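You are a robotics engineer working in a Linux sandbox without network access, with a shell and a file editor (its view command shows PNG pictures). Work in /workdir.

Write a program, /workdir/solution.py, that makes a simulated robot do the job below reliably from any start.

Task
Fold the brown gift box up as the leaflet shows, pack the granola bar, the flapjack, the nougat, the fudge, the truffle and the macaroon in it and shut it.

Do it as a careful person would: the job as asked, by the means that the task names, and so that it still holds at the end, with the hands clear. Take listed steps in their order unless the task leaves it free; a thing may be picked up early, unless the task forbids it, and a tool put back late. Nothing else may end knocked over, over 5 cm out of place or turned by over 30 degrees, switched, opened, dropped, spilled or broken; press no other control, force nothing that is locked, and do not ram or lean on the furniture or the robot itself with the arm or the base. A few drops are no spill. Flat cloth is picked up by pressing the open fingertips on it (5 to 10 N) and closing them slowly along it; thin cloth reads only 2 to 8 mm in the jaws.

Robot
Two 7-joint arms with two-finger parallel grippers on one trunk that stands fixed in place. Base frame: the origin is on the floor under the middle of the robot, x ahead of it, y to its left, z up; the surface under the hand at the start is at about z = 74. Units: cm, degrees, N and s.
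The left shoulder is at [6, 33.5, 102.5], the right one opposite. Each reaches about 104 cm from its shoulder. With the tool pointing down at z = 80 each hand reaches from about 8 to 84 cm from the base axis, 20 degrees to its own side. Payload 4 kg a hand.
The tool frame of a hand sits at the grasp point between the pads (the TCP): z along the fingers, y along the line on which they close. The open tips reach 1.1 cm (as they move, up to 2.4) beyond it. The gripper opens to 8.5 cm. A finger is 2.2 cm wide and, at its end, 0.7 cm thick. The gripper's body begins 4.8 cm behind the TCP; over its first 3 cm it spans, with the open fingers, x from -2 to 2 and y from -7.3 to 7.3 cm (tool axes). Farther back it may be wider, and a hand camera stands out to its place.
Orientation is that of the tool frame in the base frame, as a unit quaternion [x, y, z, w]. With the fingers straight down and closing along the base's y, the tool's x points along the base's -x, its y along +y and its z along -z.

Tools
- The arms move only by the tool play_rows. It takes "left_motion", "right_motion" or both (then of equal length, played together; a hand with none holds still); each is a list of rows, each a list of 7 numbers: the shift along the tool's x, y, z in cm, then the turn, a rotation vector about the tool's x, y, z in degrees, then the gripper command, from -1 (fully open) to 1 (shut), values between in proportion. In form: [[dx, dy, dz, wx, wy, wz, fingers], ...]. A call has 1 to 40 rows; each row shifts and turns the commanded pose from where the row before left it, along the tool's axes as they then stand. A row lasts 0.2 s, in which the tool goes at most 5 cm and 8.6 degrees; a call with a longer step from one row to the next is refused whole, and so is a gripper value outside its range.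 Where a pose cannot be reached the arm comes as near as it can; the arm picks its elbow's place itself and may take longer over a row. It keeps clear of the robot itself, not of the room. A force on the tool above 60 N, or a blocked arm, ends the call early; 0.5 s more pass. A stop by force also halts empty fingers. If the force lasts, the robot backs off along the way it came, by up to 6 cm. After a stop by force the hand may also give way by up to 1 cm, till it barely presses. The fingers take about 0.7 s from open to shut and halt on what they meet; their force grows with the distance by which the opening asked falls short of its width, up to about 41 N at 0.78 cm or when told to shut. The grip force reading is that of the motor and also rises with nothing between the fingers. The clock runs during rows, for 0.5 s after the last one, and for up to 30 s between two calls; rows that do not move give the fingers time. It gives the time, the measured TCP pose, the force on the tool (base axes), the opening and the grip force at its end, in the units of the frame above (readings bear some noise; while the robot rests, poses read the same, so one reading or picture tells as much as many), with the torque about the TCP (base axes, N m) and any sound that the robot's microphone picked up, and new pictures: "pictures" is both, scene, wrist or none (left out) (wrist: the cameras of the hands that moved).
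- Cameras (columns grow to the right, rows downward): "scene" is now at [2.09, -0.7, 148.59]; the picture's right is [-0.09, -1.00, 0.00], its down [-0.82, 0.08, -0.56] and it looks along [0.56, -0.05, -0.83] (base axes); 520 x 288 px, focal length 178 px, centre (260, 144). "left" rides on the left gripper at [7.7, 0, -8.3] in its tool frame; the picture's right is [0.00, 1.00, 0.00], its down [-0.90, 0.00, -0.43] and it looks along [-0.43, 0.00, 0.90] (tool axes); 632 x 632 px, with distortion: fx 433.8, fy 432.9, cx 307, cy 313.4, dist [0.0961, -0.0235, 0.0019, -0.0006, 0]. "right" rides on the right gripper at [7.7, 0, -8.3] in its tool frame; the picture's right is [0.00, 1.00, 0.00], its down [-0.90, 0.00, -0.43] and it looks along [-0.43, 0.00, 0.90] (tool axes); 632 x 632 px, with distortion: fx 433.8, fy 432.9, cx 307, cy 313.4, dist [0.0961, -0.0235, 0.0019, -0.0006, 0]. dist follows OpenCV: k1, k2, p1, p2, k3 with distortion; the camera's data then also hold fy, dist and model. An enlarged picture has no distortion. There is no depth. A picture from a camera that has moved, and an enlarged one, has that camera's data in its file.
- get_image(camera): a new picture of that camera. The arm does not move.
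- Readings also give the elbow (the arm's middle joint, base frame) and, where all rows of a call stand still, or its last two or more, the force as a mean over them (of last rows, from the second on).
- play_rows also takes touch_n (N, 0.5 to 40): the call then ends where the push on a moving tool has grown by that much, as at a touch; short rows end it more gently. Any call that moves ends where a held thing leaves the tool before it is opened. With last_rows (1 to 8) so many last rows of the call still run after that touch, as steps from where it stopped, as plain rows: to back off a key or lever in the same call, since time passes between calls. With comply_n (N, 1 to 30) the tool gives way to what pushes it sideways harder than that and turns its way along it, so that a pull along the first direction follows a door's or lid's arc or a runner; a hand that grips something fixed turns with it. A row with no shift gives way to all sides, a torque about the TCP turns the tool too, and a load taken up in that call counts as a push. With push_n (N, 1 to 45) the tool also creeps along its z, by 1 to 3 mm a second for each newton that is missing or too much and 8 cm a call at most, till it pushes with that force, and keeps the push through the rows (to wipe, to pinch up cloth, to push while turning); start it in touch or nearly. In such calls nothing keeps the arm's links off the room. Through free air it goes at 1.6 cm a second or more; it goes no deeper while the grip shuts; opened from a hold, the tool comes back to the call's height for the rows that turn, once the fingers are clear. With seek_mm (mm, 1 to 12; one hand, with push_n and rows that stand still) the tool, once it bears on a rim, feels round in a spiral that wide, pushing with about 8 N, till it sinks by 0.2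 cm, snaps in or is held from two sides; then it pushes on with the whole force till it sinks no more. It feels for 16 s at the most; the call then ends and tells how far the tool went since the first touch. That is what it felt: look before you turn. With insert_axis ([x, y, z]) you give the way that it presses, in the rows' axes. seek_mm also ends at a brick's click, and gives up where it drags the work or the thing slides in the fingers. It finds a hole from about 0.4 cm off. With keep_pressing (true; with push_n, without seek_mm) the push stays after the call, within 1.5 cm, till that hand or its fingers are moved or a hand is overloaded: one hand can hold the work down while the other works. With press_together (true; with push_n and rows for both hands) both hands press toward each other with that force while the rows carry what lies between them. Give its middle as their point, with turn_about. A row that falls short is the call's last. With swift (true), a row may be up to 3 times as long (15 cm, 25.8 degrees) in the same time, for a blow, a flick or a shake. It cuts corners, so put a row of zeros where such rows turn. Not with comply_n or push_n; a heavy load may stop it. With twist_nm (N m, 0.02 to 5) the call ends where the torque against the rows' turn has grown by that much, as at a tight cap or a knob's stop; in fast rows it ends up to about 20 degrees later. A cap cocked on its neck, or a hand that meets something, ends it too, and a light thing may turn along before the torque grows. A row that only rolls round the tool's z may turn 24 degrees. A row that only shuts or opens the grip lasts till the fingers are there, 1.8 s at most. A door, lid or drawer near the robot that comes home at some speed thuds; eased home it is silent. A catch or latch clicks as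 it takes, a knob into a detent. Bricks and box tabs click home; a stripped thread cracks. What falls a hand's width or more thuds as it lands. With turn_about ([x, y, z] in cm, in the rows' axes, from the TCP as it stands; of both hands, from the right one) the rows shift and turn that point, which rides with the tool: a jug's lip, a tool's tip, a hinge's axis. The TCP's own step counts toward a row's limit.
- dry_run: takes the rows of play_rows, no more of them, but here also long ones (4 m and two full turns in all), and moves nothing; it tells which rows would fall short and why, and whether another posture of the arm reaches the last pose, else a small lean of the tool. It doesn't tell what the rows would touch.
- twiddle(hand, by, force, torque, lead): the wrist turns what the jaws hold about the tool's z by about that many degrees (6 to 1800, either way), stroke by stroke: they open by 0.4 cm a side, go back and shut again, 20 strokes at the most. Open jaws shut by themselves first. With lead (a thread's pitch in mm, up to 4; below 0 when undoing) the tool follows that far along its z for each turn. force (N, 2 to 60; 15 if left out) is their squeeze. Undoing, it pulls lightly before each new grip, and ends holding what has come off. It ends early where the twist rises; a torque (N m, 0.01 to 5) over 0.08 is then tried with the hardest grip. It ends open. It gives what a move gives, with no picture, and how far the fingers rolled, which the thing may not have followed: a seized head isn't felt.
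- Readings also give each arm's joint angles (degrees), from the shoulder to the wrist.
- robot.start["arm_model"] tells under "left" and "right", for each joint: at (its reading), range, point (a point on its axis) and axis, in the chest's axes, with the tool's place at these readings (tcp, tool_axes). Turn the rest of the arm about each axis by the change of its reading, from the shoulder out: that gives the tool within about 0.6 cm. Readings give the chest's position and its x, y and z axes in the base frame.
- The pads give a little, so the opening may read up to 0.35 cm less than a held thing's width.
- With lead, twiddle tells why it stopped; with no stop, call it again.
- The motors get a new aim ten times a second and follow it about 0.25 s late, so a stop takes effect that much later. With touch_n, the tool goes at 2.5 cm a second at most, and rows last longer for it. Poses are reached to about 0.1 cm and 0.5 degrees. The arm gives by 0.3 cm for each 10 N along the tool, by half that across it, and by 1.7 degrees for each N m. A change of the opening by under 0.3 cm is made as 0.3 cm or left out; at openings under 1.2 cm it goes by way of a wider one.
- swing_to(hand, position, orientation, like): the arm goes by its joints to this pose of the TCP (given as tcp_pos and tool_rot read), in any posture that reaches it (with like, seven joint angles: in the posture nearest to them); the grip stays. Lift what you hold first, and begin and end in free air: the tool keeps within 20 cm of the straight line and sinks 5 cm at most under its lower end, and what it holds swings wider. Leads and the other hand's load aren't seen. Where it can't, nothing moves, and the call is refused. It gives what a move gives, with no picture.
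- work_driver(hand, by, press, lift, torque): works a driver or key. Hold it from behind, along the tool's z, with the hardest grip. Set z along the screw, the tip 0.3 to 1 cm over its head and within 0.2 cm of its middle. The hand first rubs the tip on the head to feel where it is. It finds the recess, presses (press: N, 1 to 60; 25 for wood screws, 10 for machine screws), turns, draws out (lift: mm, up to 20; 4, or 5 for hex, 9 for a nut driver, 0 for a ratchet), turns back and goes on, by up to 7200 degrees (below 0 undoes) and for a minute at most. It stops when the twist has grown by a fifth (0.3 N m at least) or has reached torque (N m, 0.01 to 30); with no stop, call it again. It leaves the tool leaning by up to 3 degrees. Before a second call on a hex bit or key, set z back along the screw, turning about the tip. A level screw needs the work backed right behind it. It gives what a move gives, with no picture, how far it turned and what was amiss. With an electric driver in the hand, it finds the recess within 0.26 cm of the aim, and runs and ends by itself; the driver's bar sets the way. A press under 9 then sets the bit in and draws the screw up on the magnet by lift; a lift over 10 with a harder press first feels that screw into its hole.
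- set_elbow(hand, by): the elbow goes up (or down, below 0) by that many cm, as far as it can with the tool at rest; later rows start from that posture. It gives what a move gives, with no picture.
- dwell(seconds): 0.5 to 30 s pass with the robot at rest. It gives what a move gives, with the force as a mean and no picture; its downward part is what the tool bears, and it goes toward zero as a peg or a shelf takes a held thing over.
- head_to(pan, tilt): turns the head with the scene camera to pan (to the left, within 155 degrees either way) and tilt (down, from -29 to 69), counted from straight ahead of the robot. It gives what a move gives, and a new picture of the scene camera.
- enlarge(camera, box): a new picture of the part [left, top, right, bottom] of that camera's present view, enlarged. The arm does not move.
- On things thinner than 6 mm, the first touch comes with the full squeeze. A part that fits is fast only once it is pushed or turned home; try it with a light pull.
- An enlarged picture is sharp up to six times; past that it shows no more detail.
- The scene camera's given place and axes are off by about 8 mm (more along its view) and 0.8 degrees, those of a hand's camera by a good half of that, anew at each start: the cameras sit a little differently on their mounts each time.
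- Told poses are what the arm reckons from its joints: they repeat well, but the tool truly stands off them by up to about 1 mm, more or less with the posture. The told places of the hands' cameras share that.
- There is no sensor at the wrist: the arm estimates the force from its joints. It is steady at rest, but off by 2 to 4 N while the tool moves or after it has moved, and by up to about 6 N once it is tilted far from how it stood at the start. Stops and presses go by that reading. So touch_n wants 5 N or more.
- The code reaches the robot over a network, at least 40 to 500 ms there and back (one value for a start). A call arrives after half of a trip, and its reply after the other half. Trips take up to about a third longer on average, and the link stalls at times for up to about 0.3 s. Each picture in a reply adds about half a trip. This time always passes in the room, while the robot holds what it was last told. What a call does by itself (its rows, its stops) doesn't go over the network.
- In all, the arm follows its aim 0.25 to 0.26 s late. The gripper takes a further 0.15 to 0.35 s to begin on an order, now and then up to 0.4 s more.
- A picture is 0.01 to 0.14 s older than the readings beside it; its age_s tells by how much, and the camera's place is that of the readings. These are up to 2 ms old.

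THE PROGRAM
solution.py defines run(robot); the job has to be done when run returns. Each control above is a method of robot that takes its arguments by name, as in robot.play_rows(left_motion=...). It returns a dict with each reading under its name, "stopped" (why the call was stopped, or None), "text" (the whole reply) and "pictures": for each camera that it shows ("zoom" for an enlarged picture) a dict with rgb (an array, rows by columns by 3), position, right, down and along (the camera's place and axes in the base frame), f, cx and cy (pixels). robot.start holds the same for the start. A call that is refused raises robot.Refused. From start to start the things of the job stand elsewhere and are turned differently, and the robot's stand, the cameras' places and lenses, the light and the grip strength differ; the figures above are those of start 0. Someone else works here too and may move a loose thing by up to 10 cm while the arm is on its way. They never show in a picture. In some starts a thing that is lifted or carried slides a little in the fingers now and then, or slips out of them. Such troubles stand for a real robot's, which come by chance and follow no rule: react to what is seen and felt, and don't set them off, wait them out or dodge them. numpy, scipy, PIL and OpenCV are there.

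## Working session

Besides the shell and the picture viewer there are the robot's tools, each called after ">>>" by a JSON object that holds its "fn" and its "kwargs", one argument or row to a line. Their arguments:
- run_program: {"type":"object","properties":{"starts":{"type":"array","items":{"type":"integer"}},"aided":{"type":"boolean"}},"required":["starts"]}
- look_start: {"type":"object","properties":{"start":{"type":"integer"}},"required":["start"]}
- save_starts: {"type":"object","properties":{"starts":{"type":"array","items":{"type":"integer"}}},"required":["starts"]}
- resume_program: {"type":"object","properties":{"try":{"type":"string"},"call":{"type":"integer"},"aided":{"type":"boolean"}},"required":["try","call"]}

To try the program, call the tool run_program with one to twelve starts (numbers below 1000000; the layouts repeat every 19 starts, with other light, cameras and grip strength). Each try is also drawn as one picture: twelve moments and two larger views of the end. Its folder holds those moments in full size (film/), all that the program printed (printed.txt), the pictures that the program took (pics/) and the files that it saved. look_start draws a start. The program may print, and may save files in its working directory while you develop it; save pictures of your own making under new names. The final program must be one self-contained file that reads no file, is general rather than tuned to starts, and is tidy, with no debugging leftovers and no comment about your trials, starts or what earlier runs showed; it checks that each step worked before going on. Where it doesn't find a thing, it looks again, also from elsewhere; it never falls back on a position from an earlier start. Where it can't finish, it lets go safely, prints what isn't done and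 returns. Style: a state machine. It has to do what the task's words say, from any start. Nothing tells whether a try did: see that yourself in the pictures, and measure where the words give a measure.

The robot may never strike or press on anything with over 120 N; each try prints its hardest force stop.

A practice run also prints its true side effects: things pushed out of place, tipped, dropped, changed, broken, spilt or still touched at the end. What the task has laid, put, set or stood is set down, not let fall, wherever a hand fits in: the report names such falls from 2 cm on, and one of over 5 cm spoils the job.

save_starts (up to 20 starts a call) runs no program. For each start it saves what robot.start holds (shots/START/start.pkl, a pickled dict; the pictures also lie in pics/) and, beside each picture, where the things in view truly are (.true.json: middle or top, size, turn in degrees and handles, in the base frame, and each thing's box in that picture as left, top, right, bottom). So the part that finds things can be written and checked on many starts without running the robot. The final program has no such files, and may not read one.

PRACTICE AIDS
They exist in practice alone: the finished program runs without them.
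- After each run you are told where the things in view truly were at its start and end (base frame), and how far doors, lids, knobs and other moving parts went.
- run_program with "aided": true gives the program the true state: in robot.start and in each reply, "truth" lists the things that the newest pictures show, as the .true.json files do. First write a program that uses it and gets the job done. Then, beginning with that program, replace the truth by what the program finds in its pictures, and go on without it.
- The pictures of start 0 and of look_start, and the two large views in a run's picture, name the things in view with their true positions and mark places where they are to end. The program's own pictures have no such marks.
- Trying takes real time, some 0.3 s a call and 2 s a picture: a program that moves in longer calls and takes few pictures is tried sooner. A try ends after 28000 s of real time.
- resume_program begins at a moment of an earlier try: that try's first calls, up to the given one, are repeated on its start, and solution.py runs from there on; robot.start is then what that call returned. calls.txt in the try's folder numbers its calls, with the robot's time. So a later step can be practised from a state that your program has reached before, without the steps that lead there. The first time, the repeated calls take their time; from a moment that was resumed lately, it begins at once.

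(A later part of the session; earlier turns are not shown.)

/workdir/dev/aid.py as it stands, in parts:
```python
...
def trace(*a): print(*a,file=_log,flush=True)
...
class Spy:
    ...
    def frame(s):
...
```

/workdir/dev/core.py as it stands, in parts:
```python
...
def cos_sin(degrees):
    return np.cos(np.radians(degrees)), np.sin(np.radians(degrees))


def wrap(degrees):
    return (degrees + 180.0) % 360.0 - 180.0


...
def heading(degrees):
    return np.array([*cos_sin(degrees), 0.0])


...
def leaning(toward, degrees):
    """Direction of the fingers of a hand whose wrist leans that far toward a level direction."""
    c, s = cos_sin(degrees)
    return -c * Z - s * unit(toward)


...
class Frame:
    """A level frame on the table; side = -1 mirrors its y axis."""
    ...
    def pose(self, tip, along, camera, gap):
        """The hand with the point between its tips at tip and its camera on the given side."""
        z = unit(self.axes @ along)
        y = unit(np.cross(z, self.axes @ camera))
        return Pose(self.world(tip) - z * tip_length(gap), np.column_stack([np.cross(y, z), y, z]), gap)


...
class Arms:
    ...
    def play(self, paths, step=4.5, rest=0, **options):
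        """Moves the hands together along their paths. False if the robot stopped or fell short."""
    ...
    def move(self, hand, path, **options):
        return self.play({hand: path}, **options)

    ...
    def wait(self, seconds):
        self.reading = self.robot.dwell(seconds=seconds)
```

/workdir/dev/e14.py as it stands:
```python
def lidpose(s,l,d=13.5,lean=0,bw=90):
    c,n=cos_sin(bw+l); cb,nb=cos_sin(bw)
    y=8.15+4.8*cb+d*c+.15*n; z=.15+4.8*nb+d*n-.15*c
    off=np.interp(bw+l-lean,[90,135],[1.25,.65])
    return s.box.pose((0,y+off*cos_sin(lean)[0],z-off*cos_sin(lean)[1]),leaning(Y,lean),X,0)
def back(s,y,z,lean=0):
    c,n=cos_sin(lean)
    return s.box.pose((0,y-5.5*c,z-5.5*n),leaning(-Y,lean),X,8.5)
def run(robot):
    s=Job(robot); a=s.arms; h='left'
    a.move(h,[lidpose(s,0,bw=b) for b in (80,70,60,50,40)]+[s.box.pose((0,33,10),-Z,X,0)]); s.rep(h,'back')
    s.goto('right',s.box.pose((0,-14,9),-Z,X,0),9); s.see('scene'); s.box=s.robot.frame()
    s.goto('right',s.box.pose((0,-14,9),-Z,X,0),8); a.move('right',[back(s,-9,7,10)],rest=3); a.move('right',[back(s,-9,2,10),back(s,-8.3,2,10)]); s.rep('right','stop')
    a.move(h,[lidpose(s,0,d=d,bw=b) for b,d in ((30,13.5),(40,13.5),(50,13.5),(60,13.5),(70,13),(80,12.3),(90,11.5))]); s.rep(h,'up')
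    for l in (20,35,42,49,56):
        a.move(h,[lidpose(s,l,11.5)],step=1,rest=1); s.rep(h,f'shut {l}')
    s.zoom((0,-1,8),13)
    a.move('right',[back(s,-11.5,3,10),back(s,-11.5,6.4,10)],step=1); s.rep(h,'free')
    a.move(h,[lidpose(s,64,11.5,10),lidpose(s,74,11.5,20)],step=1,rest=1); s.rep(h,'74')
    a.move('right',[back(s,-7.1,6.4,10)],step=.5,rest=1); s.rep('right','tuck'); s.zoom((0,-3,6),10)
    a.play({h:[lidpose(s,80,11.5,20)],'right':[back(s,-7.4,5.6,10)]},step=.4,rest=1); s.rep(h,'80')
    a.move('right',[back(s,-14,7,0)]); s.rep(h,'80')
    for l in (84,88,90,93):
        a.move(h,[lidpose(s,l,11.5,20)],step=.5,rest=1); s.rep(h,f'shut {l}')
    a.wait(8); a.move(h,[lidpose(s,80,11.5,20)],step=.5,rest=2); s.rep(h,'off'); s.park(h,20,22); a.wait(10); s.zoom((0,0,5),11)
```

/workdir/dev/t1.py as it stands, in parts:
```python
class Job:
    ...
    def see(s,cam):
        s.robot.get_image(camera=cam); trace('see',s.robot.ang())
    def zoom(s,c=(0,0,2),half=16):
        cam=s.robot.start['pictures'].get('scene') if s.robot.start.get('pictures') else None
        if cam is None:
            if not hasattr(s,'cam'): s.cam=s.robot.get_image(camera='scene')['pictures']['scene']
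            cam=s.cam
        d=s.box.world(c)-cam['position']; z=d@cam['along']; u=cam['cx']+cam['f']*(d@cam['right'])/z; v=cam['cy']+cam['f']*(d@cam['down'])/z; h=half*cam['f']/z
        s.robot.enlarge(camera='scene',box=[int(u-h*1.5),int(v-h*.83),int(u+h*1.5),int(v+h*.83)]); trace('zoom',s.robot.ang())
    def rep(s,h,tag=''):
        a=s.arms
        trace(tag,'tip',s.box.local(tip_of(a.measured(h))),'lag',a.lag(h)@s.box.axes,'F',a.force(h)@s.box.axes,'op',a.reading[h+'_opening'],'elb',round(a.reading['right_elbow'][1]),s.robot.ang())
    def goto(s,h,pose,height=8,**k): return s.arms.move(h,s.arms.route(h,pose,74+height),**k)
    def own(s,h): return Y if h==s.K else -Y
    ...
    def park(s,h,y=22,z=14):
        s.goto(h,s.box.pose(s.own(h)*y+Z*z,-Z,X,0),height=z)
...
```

View /workdir/tmp/a.png

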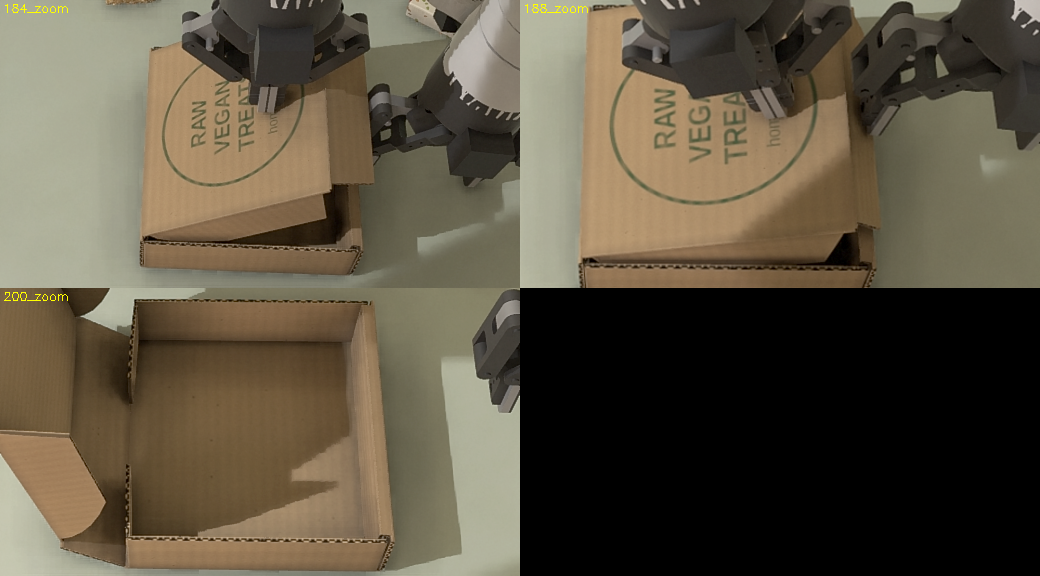

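```bash
cd /workdir
python - <<'E'
s=open('dev/e14.py').read()
head=s[:s.index("    a.move(h,[lidpose(s,0,d=d")]
open('dev/e14.py','w').write(head+'''    def span(l,d,lean,bw=90):
        c,n=cos_sin(bw+l); cb,nb=cos_sin(bw); cl,nl=cos_sin(lean)
        y=8.15+4.8*cb+d*c+.15*n; z=.15+4.8*nb+d*n-.15*c
        off=4+np.interp(bw+l+lean,[90,135],[1.25,.65])
        return s.box.pose((0,y+off*cl,z-off*nl),leaning(Y,lean),X,8)
    a.move(h,[span(0,15,0,20)],rest=2)
    a.move(h,[span(0,13.5,0,b) for b in range(30,91,10)]); s.rep(h,'up')
    for l,d,lean in ((20,12,12),(35,10.5,22),(48,9,27),(57,8.1,27)):
        a.move(h,[span(l,d,lean)],step=1,rest=1); s.rep(h,f'shut {l}')
    a.wait(3); s.zoom((0,0,8),13)
    a.move('right',[back(s,-11.5,3,10),back(s,-11.5,7.2,10)],step=1); s.rep(h,'free')
    a.move(h,[span(64,8.1,27),span(71.5,8.1,27)],step=.5,rest=1); s.rep(h,'71')
    a.move('right',[back(s,-8.3,7.1,10),back(s,-7.4,6.5,10),back(s,-6.4,6.3,10)],step=.5,rest=1); s.rep('right','tuck'); s.rep(h,'tuck'); s.zoom((0,0,6),11)
    a.play({h:[span(81,8,27)],'right':[back(s,-6.9,5.6,10)]},step=.3,rest=1); s.rep(h,'81')
    a.move('right',[back(s,-14,7,0)]); s.rep(h,'81')
    for l,lean in ((86,22),(90,18),(93,15)):
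        a.move(h,[span(l,8,lean)],step=.5,rest=1); s.rep(h,f'shut {l}')
    a.wait(8); a.move(h,[span(75,7.5,15)],step=.5,rest=2); s.rep(h,'off'); s.park(h,20,22); a.wait(20); s.zoom((0,0,5),11)
''')
E
dev/mk dev/e14.py
```

```text
(no output)
```

>>> {"fn": "resume_program", "kwargs": {
  "try": "030_start9",
  "call": 128,
  "aided": true
}}

```text
start 9: the program ran to its end; ended at 461 s after 29 calls; force stops 0; side effects: none; picture: runs/032_start9/film.png
truly, at the start (base frame, cm): brown gift box middle [39.9, -2.8, 74.1], turned 2.0 degrees; granola bar middle [65.5, 21.9, 74.8], turned 134.0 degrees; brown gift box inside top [39.9, -2.6, 74.3], turned 2.0 degrees; flapjack middle [58.9, 7.9, 74.9], turned 7.0 degrees; nougat middle [57.1, -19.9, 75.0], turned 150.0 degrees; fudge middle [67.4, -6.0, 75.0], turned 7.0 degrees; truffle middle [64.5, -23.3, 75.1], turned 149.0 degrees; macaroon middle [60.0, -6.2, 75.1], turned 59.0 degrees; brown gift box back wall middle [39.6, 7.8, 74.1], turned to -0.0 degrees (shut 90.0, open 0.0); brown gift box lid middle [39.3, 17.8, 74.1], turned to 0.0 degrees (shut 90.0, open 0.0); brown gift box right lid wing middle [49.3, 18.4, 74.1], turned to 0.0 degrees (shut 90.0, open 0.0); brown gift box right back ear middle [50.6, 8.0, 74.1], turned to 0.0 degrees (shut 90.0, open 0.0); brown gift box inner wall middle [40.3, -18.8, 74.1], turned to 0.0 degrees (shut 90.0, open 0.0); brown gift box wall top middle [40.3, -16.1, 74.1], turned to -0.0 degrees (shut 90.0, open 0.0); brown gift box lid flap middle [39.0, 27.4, 74.1], turned to 0.0 degrees (shut 90.0, open 0.0); brown gift box left lid wing middle [29.2, 17.9, 74.1], turned to 0.0 degrees (shut 90.0, open 0.0)
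truly, at the end (base frame, cm): brown gift box middle [40.0, -3.5, 74.2], turned 3.0 degrees; brown gift box inside top [40.0, -3.3, 74.3], turned 3.0 degrees; flapjack middle [58.9, 7.9, 74.9], turned 7.0 degrees; nougat middle [57.1, -19.9, 75.0], turned 150.0 degrees; fudge middle [67.4, -6.0, 75.0], turned 7.0 degrees; truffle middle [64.5, -23.3, 75.1], turned 149.0 degrees; macaroon middle [60.0, -6.2, 75.1], turned 59.0 degrees; brown gift box wall top middle [40.4, -11.3, 79.0], turned to 80.5 degrees (shut 90.0, open 0.0); brown gift box front wall middle [40.4, -11.6, 76.6], turned to 89.5 degrees (shut 90.0, open 0.0); brown gift box inner wall middle [40.3, -10.9, 76.7], turned to 98.6 degrees (shut 90.0, open 0.0); brown gift box lid flap middle [40.3, -10.5, 76.3], turned to 85.4 degrees (shut 90.0, open 0.0); brown gift box right front ear middle [46.1, -11.0, 76.6], turned to 89.6 degrees (shut 90.0, open 0.0); brown gift box lid middle [40.0, -2.8, 78.6], turned to 94.5 degrees (shut 90.0, open 0.0); brown gift box right side middle [48.7, -3.1, 76.6], turned to 89.6 degrees (shut 90.0, open 0.0); brown gift box left side middle [31.3, -3.9, 76.6], turned to 89.6 degrees (shut 90.0, open 0.0); brown gift box right lid wing middle [48.1, -2.7, 76.8], turned to 91.5 degrees (shut 90.0, open 0.0)
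truly, parts that move: brown gift box back wall turns from 90 (shut) to 0 (open) degrees: -0 at the start, -0 to 90.5 on the way, 88 at the end; brown gift box lid turns from 90 (shut) to 0 (open) degrees: 0 at the start, 0 to 94.5 on the way, 94.5 at the end; brown gift box right lid wing turns from 90 (shut) to 0 (open) degrees: 0 at the start, 0 to 91.6 on the way, 91.5 at the end; brown gift box right back ear turns from 90 (shut) to 0 (open) degrees: 0 at the start, 0 to 90.6 on the way, 89.4 at the end; brown gift box inner wall turns from 90 (shut) to 0 (open) degrees: 0 at the start, 0 to 98.6 on the way, 98.6 at the end; brown gift box wall top turns from 90 (shut) to 0 (open) degrees: -0 at the start, -0 to 80.5 on the way, 80.5 at the end; brown gift box lid flap turns from 90 (shut) to 0 (open) degrees: 0 at the start, 0 to 101.7 on the way, 85.4 at the end; brown gift box left lid wing turns from 90 (shut) to 0 (open) degrees: 0 at the start, 0 to 93.1 on the way, 93.1 at the end
```

```bash
cd /workdir && dev/pr 220 | sed -E 's/ (fw|iw|lfe|rfe|wt|ls|rs|lbe|rbe)=[0-9]+//g'; d=runs/$(ls runs | tail -1); dev/mont 2 1 $d/pics/*zoom.png
```

```text
== /workdir/runs/032_start9
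back tip [-0.01 33.05  9.96] lag [-0.02  0.05 -0.04] F [-0.56  0.83 -1.2 ] op 0.0 elb -18 #1 t=383 bw=41 llw=93 lf=66 box [40.1, -3.2, 74.1] 3.0 0
STOP None ['right'] [(array([ 0.01, -0.05, -1.05]), [19.4, 27.0, -6.1, 115.1, 3.9, 38.3, -25.0], [24.08, -27.2, 140.02])]
see #3 t=385 llw=93 lf=66 rlw=92 box [40.1, -3.2, 74.1] 3.0 0
stop tip [ -0.04 -13.73   1.03] lag [-0.04 -0.01 -0.02] F [-0.9  -0.06 -1.  ] op 8.51 elb -30 #6 t=390 llw=93 lf=66 rlw=92 box [40.1, -3.2, 74.1] 3.0 0
up tip [ 0.01 13.53 18.48] lag [ 0.01 -0.02 -0.  ] F [-0.03 -0.7  -1.2 ] op 8.09 elb -30 #8 t=394 llw=93 l=6 lf=66 rlw=92 box [40.1, -3.1, 74.4] 3.0 1
shut 20 tip [ 0.1   8.88 15.33] lag [ 0.09 -0.03  0.02] F [-0.61  1.83  1.5 ] op 8.09 elb -30 #9 t=396 bw=90 llw=93 l=19 lf=66 rlw=92 box [40.2, -3.2, 74.2] 2.0 0
shut 35 tip [ 0.09  6.56 11.98] lag [ 0.09 -0.01  0.05] F [-0.27  0.61 -0.1 ] op 8.09 elb -30 #10 t=399 bw=90 llw=93 l=34 lf=66 rlw=92 box [40.2, -3.2, 74.1] 2.0 0
shut 48 tip [0.12 5.69 9.06] lag [ 0.11 -0.03  0.05] F [-1.43  1.47 -0.4 ] op 8.12 elb -30 #11 t=401 bw=90 llw=93 l=47 lf=66 rlw=92 box [40.2, -3.2, 74.1] 3.0 0
shut 57 tip [0.03 5.63 7.37] lag [ 0.02  0.03 -0.05] F [-0.67  0.63  1.5 ] op 8.12 elb -30 #12 t=403 bw=90 llw=93 l=56 rlw=92 box [40.1, -3.2, 74.1] 3.0 0
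zoom #15 t=407 bw=90 llw=93 l=56 box [40.2, -3.2, 74.1] 3.0 0
free tip [0.07 5.62 7.38] lag [ 0.06  0.02 -0.03] F [-0.27  0.71  1.2 ] op 8.09 elb -34 #16 t=411 bw=90 llw=93 l=56 rlw=92 box [40.2, -3.2, 74.1] 3.0 0
71 tip [0.03 4.6  5.58] lag [ 0.02 -0.08 -0.01] F [0.83 0.66 0.3 ] op 8.12 elb -34 #17 t=413 bw=90 llw=93 l=70 lf=66 rlw=92 box [40.1, -3.5, 74.1] 3.0 0
tuck tip [ -0.05 -11.79   5.46] lag [-0.06  0.02  0.11] F [-0.86 -3.26 -0.4 ] op 8.51 elb -30 #18 t=417 bw=89 l=73 lf=102 box [40.1, -3.2, 74.1] 3.0 0
tuck tip [0.04 4.65 5.58] lag [ 0.03 -0.03 -0.  ] F [-0.3   2.02 -0.4 ] op 8.09 elb -30 #18 t=417 bw=89 l=73 lf=102 box [40.1, -3.2, 74.1] 3.0 0
zoom #19 t=417 bw=89 l=73 lf=102 box [40.1, -3.2, 74.1] 3.0 0
81 tip [0.1  4.46 4.49] lag [0.09 0.02 0.19] F [-0.44  3.32  4.  ] op 8.18 elb -30 #20 t=420 bw=90 l=79 lf=96 box [40.1, -3.3, 74.1] 3.0 0
81 tip [0.12 4.36 4.32] lag [ 0.11 -0.08  0.04] F [1.29 1.84 0.8 ] op 8.12 elb -30 #21 t=421 bw=89 llw=93 l=82 rlw=92 box [40.1, -3.5, 74.1] 3.0 0
   TEXT 22 stopped in row 2 (left hand): the held thing left the tool; the commanded pose is now the measured one
STOP stopped in row 2 (left hand): the held thing left the tool; the commanded pose is now the measured one [] [(array([0.11, 0.03, 0.03]), [16.1, 38.9, -19.5, 117.5, -28.1, 14.3, -6.1], [31.4, 26.3, 135.4])]
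shut 86 tip [0.11 4.51 3.97] lag [0. 0. 0.] F [ 0.94  0.76 -0.8 ] op 8.05 elb -29 #22 t=422 bw=88 llw=93 l=89 rlw=92 box [40.1, -3.5, 74.1] 3.0 0
shut 90 tip [0.01 4.61 3.76] lag [0.01 0.03 0.06] F [-1.22  1.66  0.8 ] op 8.09 elb -29 #23 t=424 bw=88 llw=93 l=92 rlw=92 box [40.0, -3.5, 74.1] 3.0 0
shut 93 tip [0.02 4.59 3.62] lag [ 0.02 -0.06  0.11] F [-0.03  1.4   1.1 ] op 8.09 elb -29 #24 t=425 bw=89 llw=93 l=94 rlw=92 box [40.0, -3.5, 74.1] 3.0 0
off tip [0.04 5.47 5.84] lag [ 0.04  0.03 -0.01] F [ 0.85  0.96 -1.6 ] op 8.05 elb -29 #26 t=436 bw=88 llw=93 l=94 rlw=92 box [40.0, -3.5, 74.2] 3.0 0
zoom #29 t=460 l=94 lf=85 rlw=92 box [40.0, -3.5, 74.2] 3.0 0
```

View /workdir/tmp/a.png

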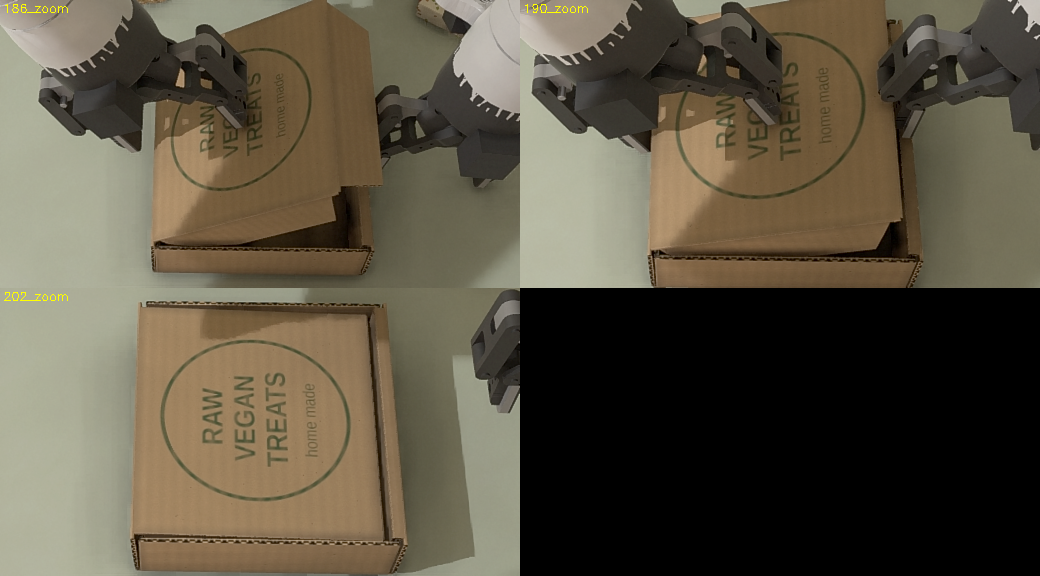

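```bash
cd /workdir
cat > dev/e15.py <<'E'
SL={'granola bar':(-3.4,-.2,1),'nougat':(3.6,-.3,1),'truffle':(-2.95,-4.3,0),'macaroon':(2.95,-4.3,0),'fudge':(-2.95,4.4,0),'flapjack':(2.9,4.1,0)}
def run(robot):
    s=Job(robot); a=s.arms
    a.move('left',[s.box.pose((0,20,16),-Z,X,0),s.box.pose((0,33,12),-Z,X,0)])
    s.goto('right',s.box.pose((0,-14,9),-Z,X,0),9)
    T=Frame([0,0,74.]); home=lambda h: s.goto(h,T.pose((27,33*(1 if h=='left' else -1),24),-Z,X,0),24)
    home('left'); home('right'); s.rep('right','home'); s.see('scene'); s.box=s.robot.frame(); things=dict(s.robot.fresh)
    s.robot.enlarge(camera='scene',box=[130,60,400,210])
    for n,(x,y,k) in SL.items():
        t=things[n]; c=np.array(t['centre']); h='left' if c[1]>0 else 'right'; w=t['size'][0]
        pref=-90 if h=='left' else 90
        opts=[t['yaw']+90,t['yaw']-90]+([t['yaw'],t['yaw']+180] if n=='fudge' else [])+([pref] if n in('truffle','macaroon') else [])
        cam=heading(min(opts,key=lambda o:abs(wrap(o-pref))))
        P=lambda z,g: T.pose((c[0],c[1],z),-Z,cam,g)
        s.goto(h,P(6,w+2.5),20); s.robot.get_image(camera=h)
        a.move(h,[P(.5,w+2.5)],step=2)
        for d in (.6,.3,0,-.3,-.6):
            a.move(h,[P(.5,w+d)],rest=3); trace(n,'ask',round(w+d,2),'op',a.reading[h+'_opening'],'f',a.reading[h+'_finger_force'])
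        g=w-.6; a.move(h,[P(8,g)]); s.robot.get_image(camera=h); s.rep(h,'lifted')
        Q=lambda z,g: s.box.pose((x,y,z),-Z,X if k else -s.own(h),g)
        s.goto(h,Q(6,g),20); a.move(h,[Q(1.5,g)],step=2); a.move(h,[Q(.8,g)],step=.4); s.rep(h,'down')
        a.move(h,[Q(.8,w+.8)],rest=3); s.rep(h,'open'); a.move(h,[Q(20,w+.8)]); 
        if h=='left' or n=='fudge': home(h)
    s.zoom((0,4,3),14)
E
dev/mk dev/e15.py
```

```text
(no output)
```

>>> {"fn": "resume_program", "kwargs": {
  "try": "030_start9",
  "call": 128,
  "aided": true
}}

```text
start 9: the program ran to its end; ended at 576 s after 101 calls; force stops 0; side effects: none; picture: runs/033_start9/film.png
truly, at the start (base frame, cm): brown gift box middle [39.9, -2.8, 74.1], turned 2.0 degrees; granola bar middle [65.5, 21.9, 74.8], turned 134.0 degrees; brown gift box inside top [39.9, -2.6, 74.3], turned 2.0 degrees; flapjack middle [58.9, 7.9, 74.9], turned 7.0 degrees; nougat middle [57.1, -19.9, 75.0], turned 150.0 degrees; fudge middle [67.4, -6.0, 75.0], turned 7.0 degrees; truffle middle [64.5, -23.3, 75.1], turned 149.0 degrees; macaroon middle [60.0, -6.2, 75.1], turned 59.0 degrees; brown gift box back wall middle [39.6, 7.8, 74.1], turned to -0.0 degrees (shut 90.0, open 0.0); brown gift box lid middle [39.3, 17.8, 74.1], turned to 0.0 degrees (shut 90.0, open 0.0); brown gift box right lid wing middle [49.3, 18.4, 74.1], turned to 0.0 degrees (shut 90.0, open 0.0); brown gift box right back ear middle [50.6, 8.0, 74.1], turned to 0.0 degrees (shut 90.0, open 0.0); brown gift box inner wall middle [40.3, -18.8, 74.1], turned to 0.0 degrees (shut 90.0, open 0.0); brown gift box wall top middle [40.3, -16.1, 74.1], turned to -0.0 degrees (shut 90.0, open 0.0); brown gift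 box lid flap middle [39.0, 27.4, 74.1], turned to 0.0 degrees (shut 90.0, open 0.0); brown gift box left lid wing middle [29.2, 17.9, 74.1], turned to 0.0 degrees (shut 90.0, open 0.0)
truly, at the end (base frame, cm): brown gift box middle [40.4, -3.2, 74.1], turned 3.0 degrees; granola bar middle [69.3, 25.0, 74.8], turned 134.0 degrees; brown gift box inside top [40.4, -3.0, 74.3], turned 3.0 degrees; flapjack middle [43.1, 1.0, 75.2], turned 3.0 degrees; nougat middle [43.9, -3.2, 75.3], turned 93.0 degrees; fudge middle [37.1, 0.9, 75.2], turned 3.0 degrees; truffle middle [37.6, -7.7, 75.4], turned 151.0 degrees; macaroon middle [43.5, -7.4, 75.4], turned 61.0 degrees; brown gift box lid flap middle [39.4, 19.7, 89.1], turned to 66.1 degrees (shut 90.0, open 0.0); brown gift box left lid wing middle [31.6, 13.1, 83.8], turned to 93.1 degrees (shut 90.0, open 0.0); brown gift box lid middle [39.6, 14.5, 82.2], turned to -0.1 degrees (shut 90.0, open 0.0); brown gift box right lid wing middle [47.8, 13.9, 83.9], turned to 91.5 degrees (shut 90.0, open 0.0); brown gift box wall top middle [40.8, -11.0, 79.0], turned to 80.5 degrees (shut 90.0, open 0.0); brown gift box front wall middle [40.8, -11.3, 76.6], turned to 89.5 degrees (shut 90.0, open 0.0); brown gift box inner wall middle [40.8, -10.6, 76.7], turned to 98.6 degrees (shut 90.0, open 0.0); brown gift box left back ear middle [34.1, 4.5, 76.6], turned to 88.5 degrees (shut 90.0, open 0.0)
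truly, parts that move: brown gift box back wall turns from 90 (shut) to 0 (open) degrees: -0 at the start, -0 to 90.4 on the way, 40.5 at the end; brown gift box lid turns from 90 (shut) to 0 (open) degrees: 0 at the start, -0.1 to 8.3 on the way, -0.1 at the end; brown gift box right lid wing turns from 90 (shut) to 0 (open) degrees: 0 at the start, 0 to 91.6 on the way, 91.5 at the end; brown gift box right back ear turns from 90 (shut) to 0 (open) degrees: 0 at the start, 0 to 87.3 on the way, 87.3 at the end; brown gift box inner wall turns from 90 (shut) to 0 (open) degrees: 0 at the start, 0 to 98.6 on the way, 98.6 at the end; brown gift box wall top turns from 90 (shut) to 0 (open) degrees: -0 at the start, -0 to 80.5 on the way, 80.5 at the end; brown gift box lid flap turns from 90 (shut) to 0 (open) degrees: 0 at the start, 0 to 66.2 on the way, 66.1 at the end; brown gift box left lid wing turns from 90 (shut) to 0 (open) degrees: 0 at the start, 0 to 93.1 on the way, 93.1 at the end
```

```bash
cd /workdir && dev/pr 220 | sed -E 's/ (fw|iw|lfe|rfe|wt|ls|rs|lbe|rbe|llw|rlw)=[0-9]+//g'; d=runs/$(ls runs | tail -1); ls $d/pics/*.png; python - <<E
import cv2,glob,numpy as np
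z=[cv2.imread(f) for f in sorted(glob.glob('$d/pics/*zoom.png'))]
w=[cv2.resize(cv2.imread(f),(260,260),interpolation=cv2.INTER_AREA) for f in sorted(glob.glob('$d/pics/*t.png'))][-12:]
cv2.imwrite('tmp/a.png',np.vstack([np.hstack([cv2.resize(i,(520,288)) for i in z])]+[np.hstack(w[i:i+4]) for i in(0,4,8)]))
E
```

```text
== /workdir/runs/033_start9
STOP None ['right'] [(array([-0.  , -0.05, -1.07]), [19.0, 27.0, -6.3, 115.1, 3.6, 38.2, -24.7], [24.18, -27.3, 140.02])]
home tip [-14.57 -29.13  24.  ] lag [-0.05 -0.01  0.  ] F [-1.28  0.46 -0.8 ] op 0.0 elb -34 #4 t=390 bw=41 lf=66 box [40.1, -3.2, 74.1] 3.0 0
see #5 t=390 lf=66 box [40.1, -3.2, 74.1] 3.0 0
granola bar ask 3.4 op 3.7 f 2.6
granola bar ask 3.1 op 3.4 f 2.2
granola bar ask 2.8 op 2.81 f 0.1
granola bar ask 2.5 op 2.48 f 0.1
granola bar ask 2.2 op 2.21 f 0.0
lifted tip [26.69 23.81  8.27] lag [0.05 0.01 0.27] F [ 0.15  0.99 -0.4 ] op 2.21 elb -34 #16 t=410 bw=41 lf=66 box [40.1, -3.2, 74.1] 3.0 0
down tip [-3.24 -0.21  0.92] lag [0.15 0.   0.12] F [ 0.04 -1.2  -2.3 ] op 2.21 elb -34 #19 t=419 bw=41 box [40.1, -3.2, 74.1] 3.0 0
open tip [-3.24 -0.19  0.93] lag [0.15 0.02 0.13] F [-0.29  0.21  0.9 ] op 3.6 elb -34 #20 t=421 bw=41 box [40.1, -3.2, 74.1] 3.0 0
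nougat ask 3.0 op 3.04 f 0.1
nougat ask 2.7 op 2.77 f 0.1
nougat ask 2.4 op 2.44 f 0.1
nougat ask 2.1 op 2.31 f 4.9
nougat ask 1.8 op 2.24 f 11.9
lifted tip [ 16.08 -17.45   8.16] lag [-0.08  0.07  0.15] F [-0.05  0.9  -0.6 ] op 2.24 elb -28 #32 t=443 lf=66 box [40.1, -3.2, 74.1] 3.0 0
down tip [ 3.58 -0.28  0.93] lag [-0.03  0.02  0.12] F [ 0.18 -0.31  1.8 ] op 2.24 elb -15 #35 t=450 bw=41 box [40.1, -3.2, 74.1] 3.0 0
open tip [ 3.6  -0.27  0.79] lag [-0.01  0.03 -0.01] F [ 0.37 -0.52 -0.2 ] op 3.2 elb -15 #36 t=453 bw=41 box [40.1, -3.2, 74.1] 3.0 0
truffle ask 4.1 op 4.09 f 0.0
truffle ask 3.8 op 3.8 f 0.1
truffle ask 3.5 op 3.46 f 0.0
truffle ask 3.2 op 3.4 f 3.4
truffle ask 2.9 op 3.27 f 8.7
lifted tip [ 23.27 -21.24   8.22] lag [-0.11  0.05  0.18] F [-1.26 -1.14 -2.  ] op 3.27 elb -32 #47 t=473 lf=66 box [40.1, -3.2, 74.1] 3.0 0
down tip [-2.95 -4.3   1.1 ] lag [-0.02  0.01  0.26] F [-0.9   0.04  2.5 ] op 3.33 elb -21 #50 t=480 bw=41 box [40.1, -3.2, 74.1] 3.0 0
open tip [-2.98 -4.32  0.86] lag [-0.05 -0.01  0.06] F [-1.61 -0.12 -0.2 ] op 4.32 elb -21 #51 t=482 bw=41 box [40.1, -3.2, 74.1] 3.0 0
macaroon ask 4.1 op 4.12 f 0.0
macaroon ask 3.8 op 3.8 f 0.1
macaroon ask 3.5 op 3.53 f 0.0
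macaroon ask 3.2 op 3.4 f 3.7
macaroon ask 2.9 op 3.33 f 8.3
lifted tip [19.64 -3.93  8.19] lag [-0.1   0.05  0.15] F [-0.17 -1.39  0.  ] op 3.33 elb -23 #62 t=500 lf=66 box [40.1, -3.2, 74.1] 3.0 0
down tip [ 2.95 -4.32  0.97] lag [-0.   -0.01  0.13] F [ 0.19 -0.21  0.5 ] op 3.33 elb -22 #65 t=506 bw=41 box [40.1, -3.2, 74.1] 3.0 0
open tip [ 2.97 -4.33  0.9 ] lag [ 0.02 -0.02  0.09] F [-0.22 -0.49 -0.4 ] op 4.36 elb -22 #66 t=508 bw=41 box [40.1, -3.2, 74.1] 3.0 0
fudge ask 3.8 op 3.83 f 0.0
fudge ask 3.5 op 3.56 f 0.2
fudge ask 3.2 op 3.23 f 0.1
fudge ask 2.9 op 3.07 f 2.8
fudge ask 2.6 op 3.0 f 7.9
lifted tip [27.06 -4.11  8.07] lag [-0.08  0.04  0.03] F [ 1.74 -1.19  0.1 ] op 3.0 elb -21 #77 t=526 lf=66 box [40.1, -3.2, 74.1] 3.0 0
   TEXT 80 stopped in row 1 (right hand): the held thing left the tool; the commanded pose is now the measured one
STOP stopped in row 1 (right hand): the held thing left the tool; the commanded pose is now the measured one ['right'] [(array([0.23, 0.15, 1.29]), [38.7, 41.5, -13.3, 102.2, 14.5, 37.9, 32.8], [28.0, -15.99, 134.11])]
down tip [-2.71  4.54  2.09] lag [0. 0. 0.] F [0.41 0.28 3.2 ] op 2.61 elb -16 #80 t=535 bw=41 box [40.2, -3.2, 74.1] 3.0 0
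open tip [-3.12  4.58  1.29] lag [-0.16  0.18  0.41] F [-3.8   0.09  9.5 ] op 4.52 elb -16 #81 t=537 bw=40 box [40.4, -3.2, 74.1] 3.0 0
   TEXT 82 stopped in row 2 (right hand): the held thing left the tool; the commanded pose is now the measured one
STOP stopped in row 2 (right hand): the held thing left the tool; the commanded pose is now the measured one ['right'] [(array([ -0.06,  -0.07, -12.52]), [37.1, 36.0, -15.6, 100.5, 12.8, 45.4, 34.1], [25.9, -18.62, 136.6
flapjack ask 4.2 op 4.16 f 0.1
flapjack ask 3.9 op 3.89 f 0.1
flapjack ask 3.6 op 3.6 f 0.2
flapjack ask 3.3 op 3.53 f 4.2
flapjack ask 3.0 op 3.43 f 11.3
lifted tip [19.48 10.14  8.26] lag [ 0.15 -0.01  0.22] F [-0.7   0.03 -1.9 ] op 3.43 elb -34 #93 t=559 bw=40 lf=66 box [40.4, -3.2, 74.1] 3.0 0
down tip [3.15 3.99 1.02] lag [ 0.25 -0.09  0.18] F [-0.14  1.21 -0.2 ] op 3.43 elb -34 #96 t=566 bw=40 box [40.4, -3.2, 74.1] 3.0 0
open tip [3.13 4.   1.05] lag [ 0.23 -0.09  0.24] F [-0.97  0.55  0.6 ] op 4.49 elb -34 #97 t=567 bw=40 box [40.4, -3.2, 74.1] 3.0 0
zoom #101 t=574 lf=66 box [40.4, -3.2, 74.1] 3.0 0
runs/033_start9/pics/175_scene.png
runs/033_start9/pics/176_zoom.png
runs/033_start9/pics/178_left.png
runs/033_start9/pics/186_left.png
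runs/033_start9/pics/195_right.png
runs/033_start9/pics/204_right.png
runs/033_start9/pics/211_right.png
runs/033_start9/pics/220_right.png
runs/033_start9/pics/227_right.png
runs/033_start9/pics/236_right.png
runs/033_start9/pics/243_right.png
runs/033_start9/pics/252_right.png
runs/033_start9/pics/261_left.png
runs/033_start9/pics/269_left.png
runs/033_start9/pics/276_scene.png
runs/033_start9/pics/277_zoom.png
```

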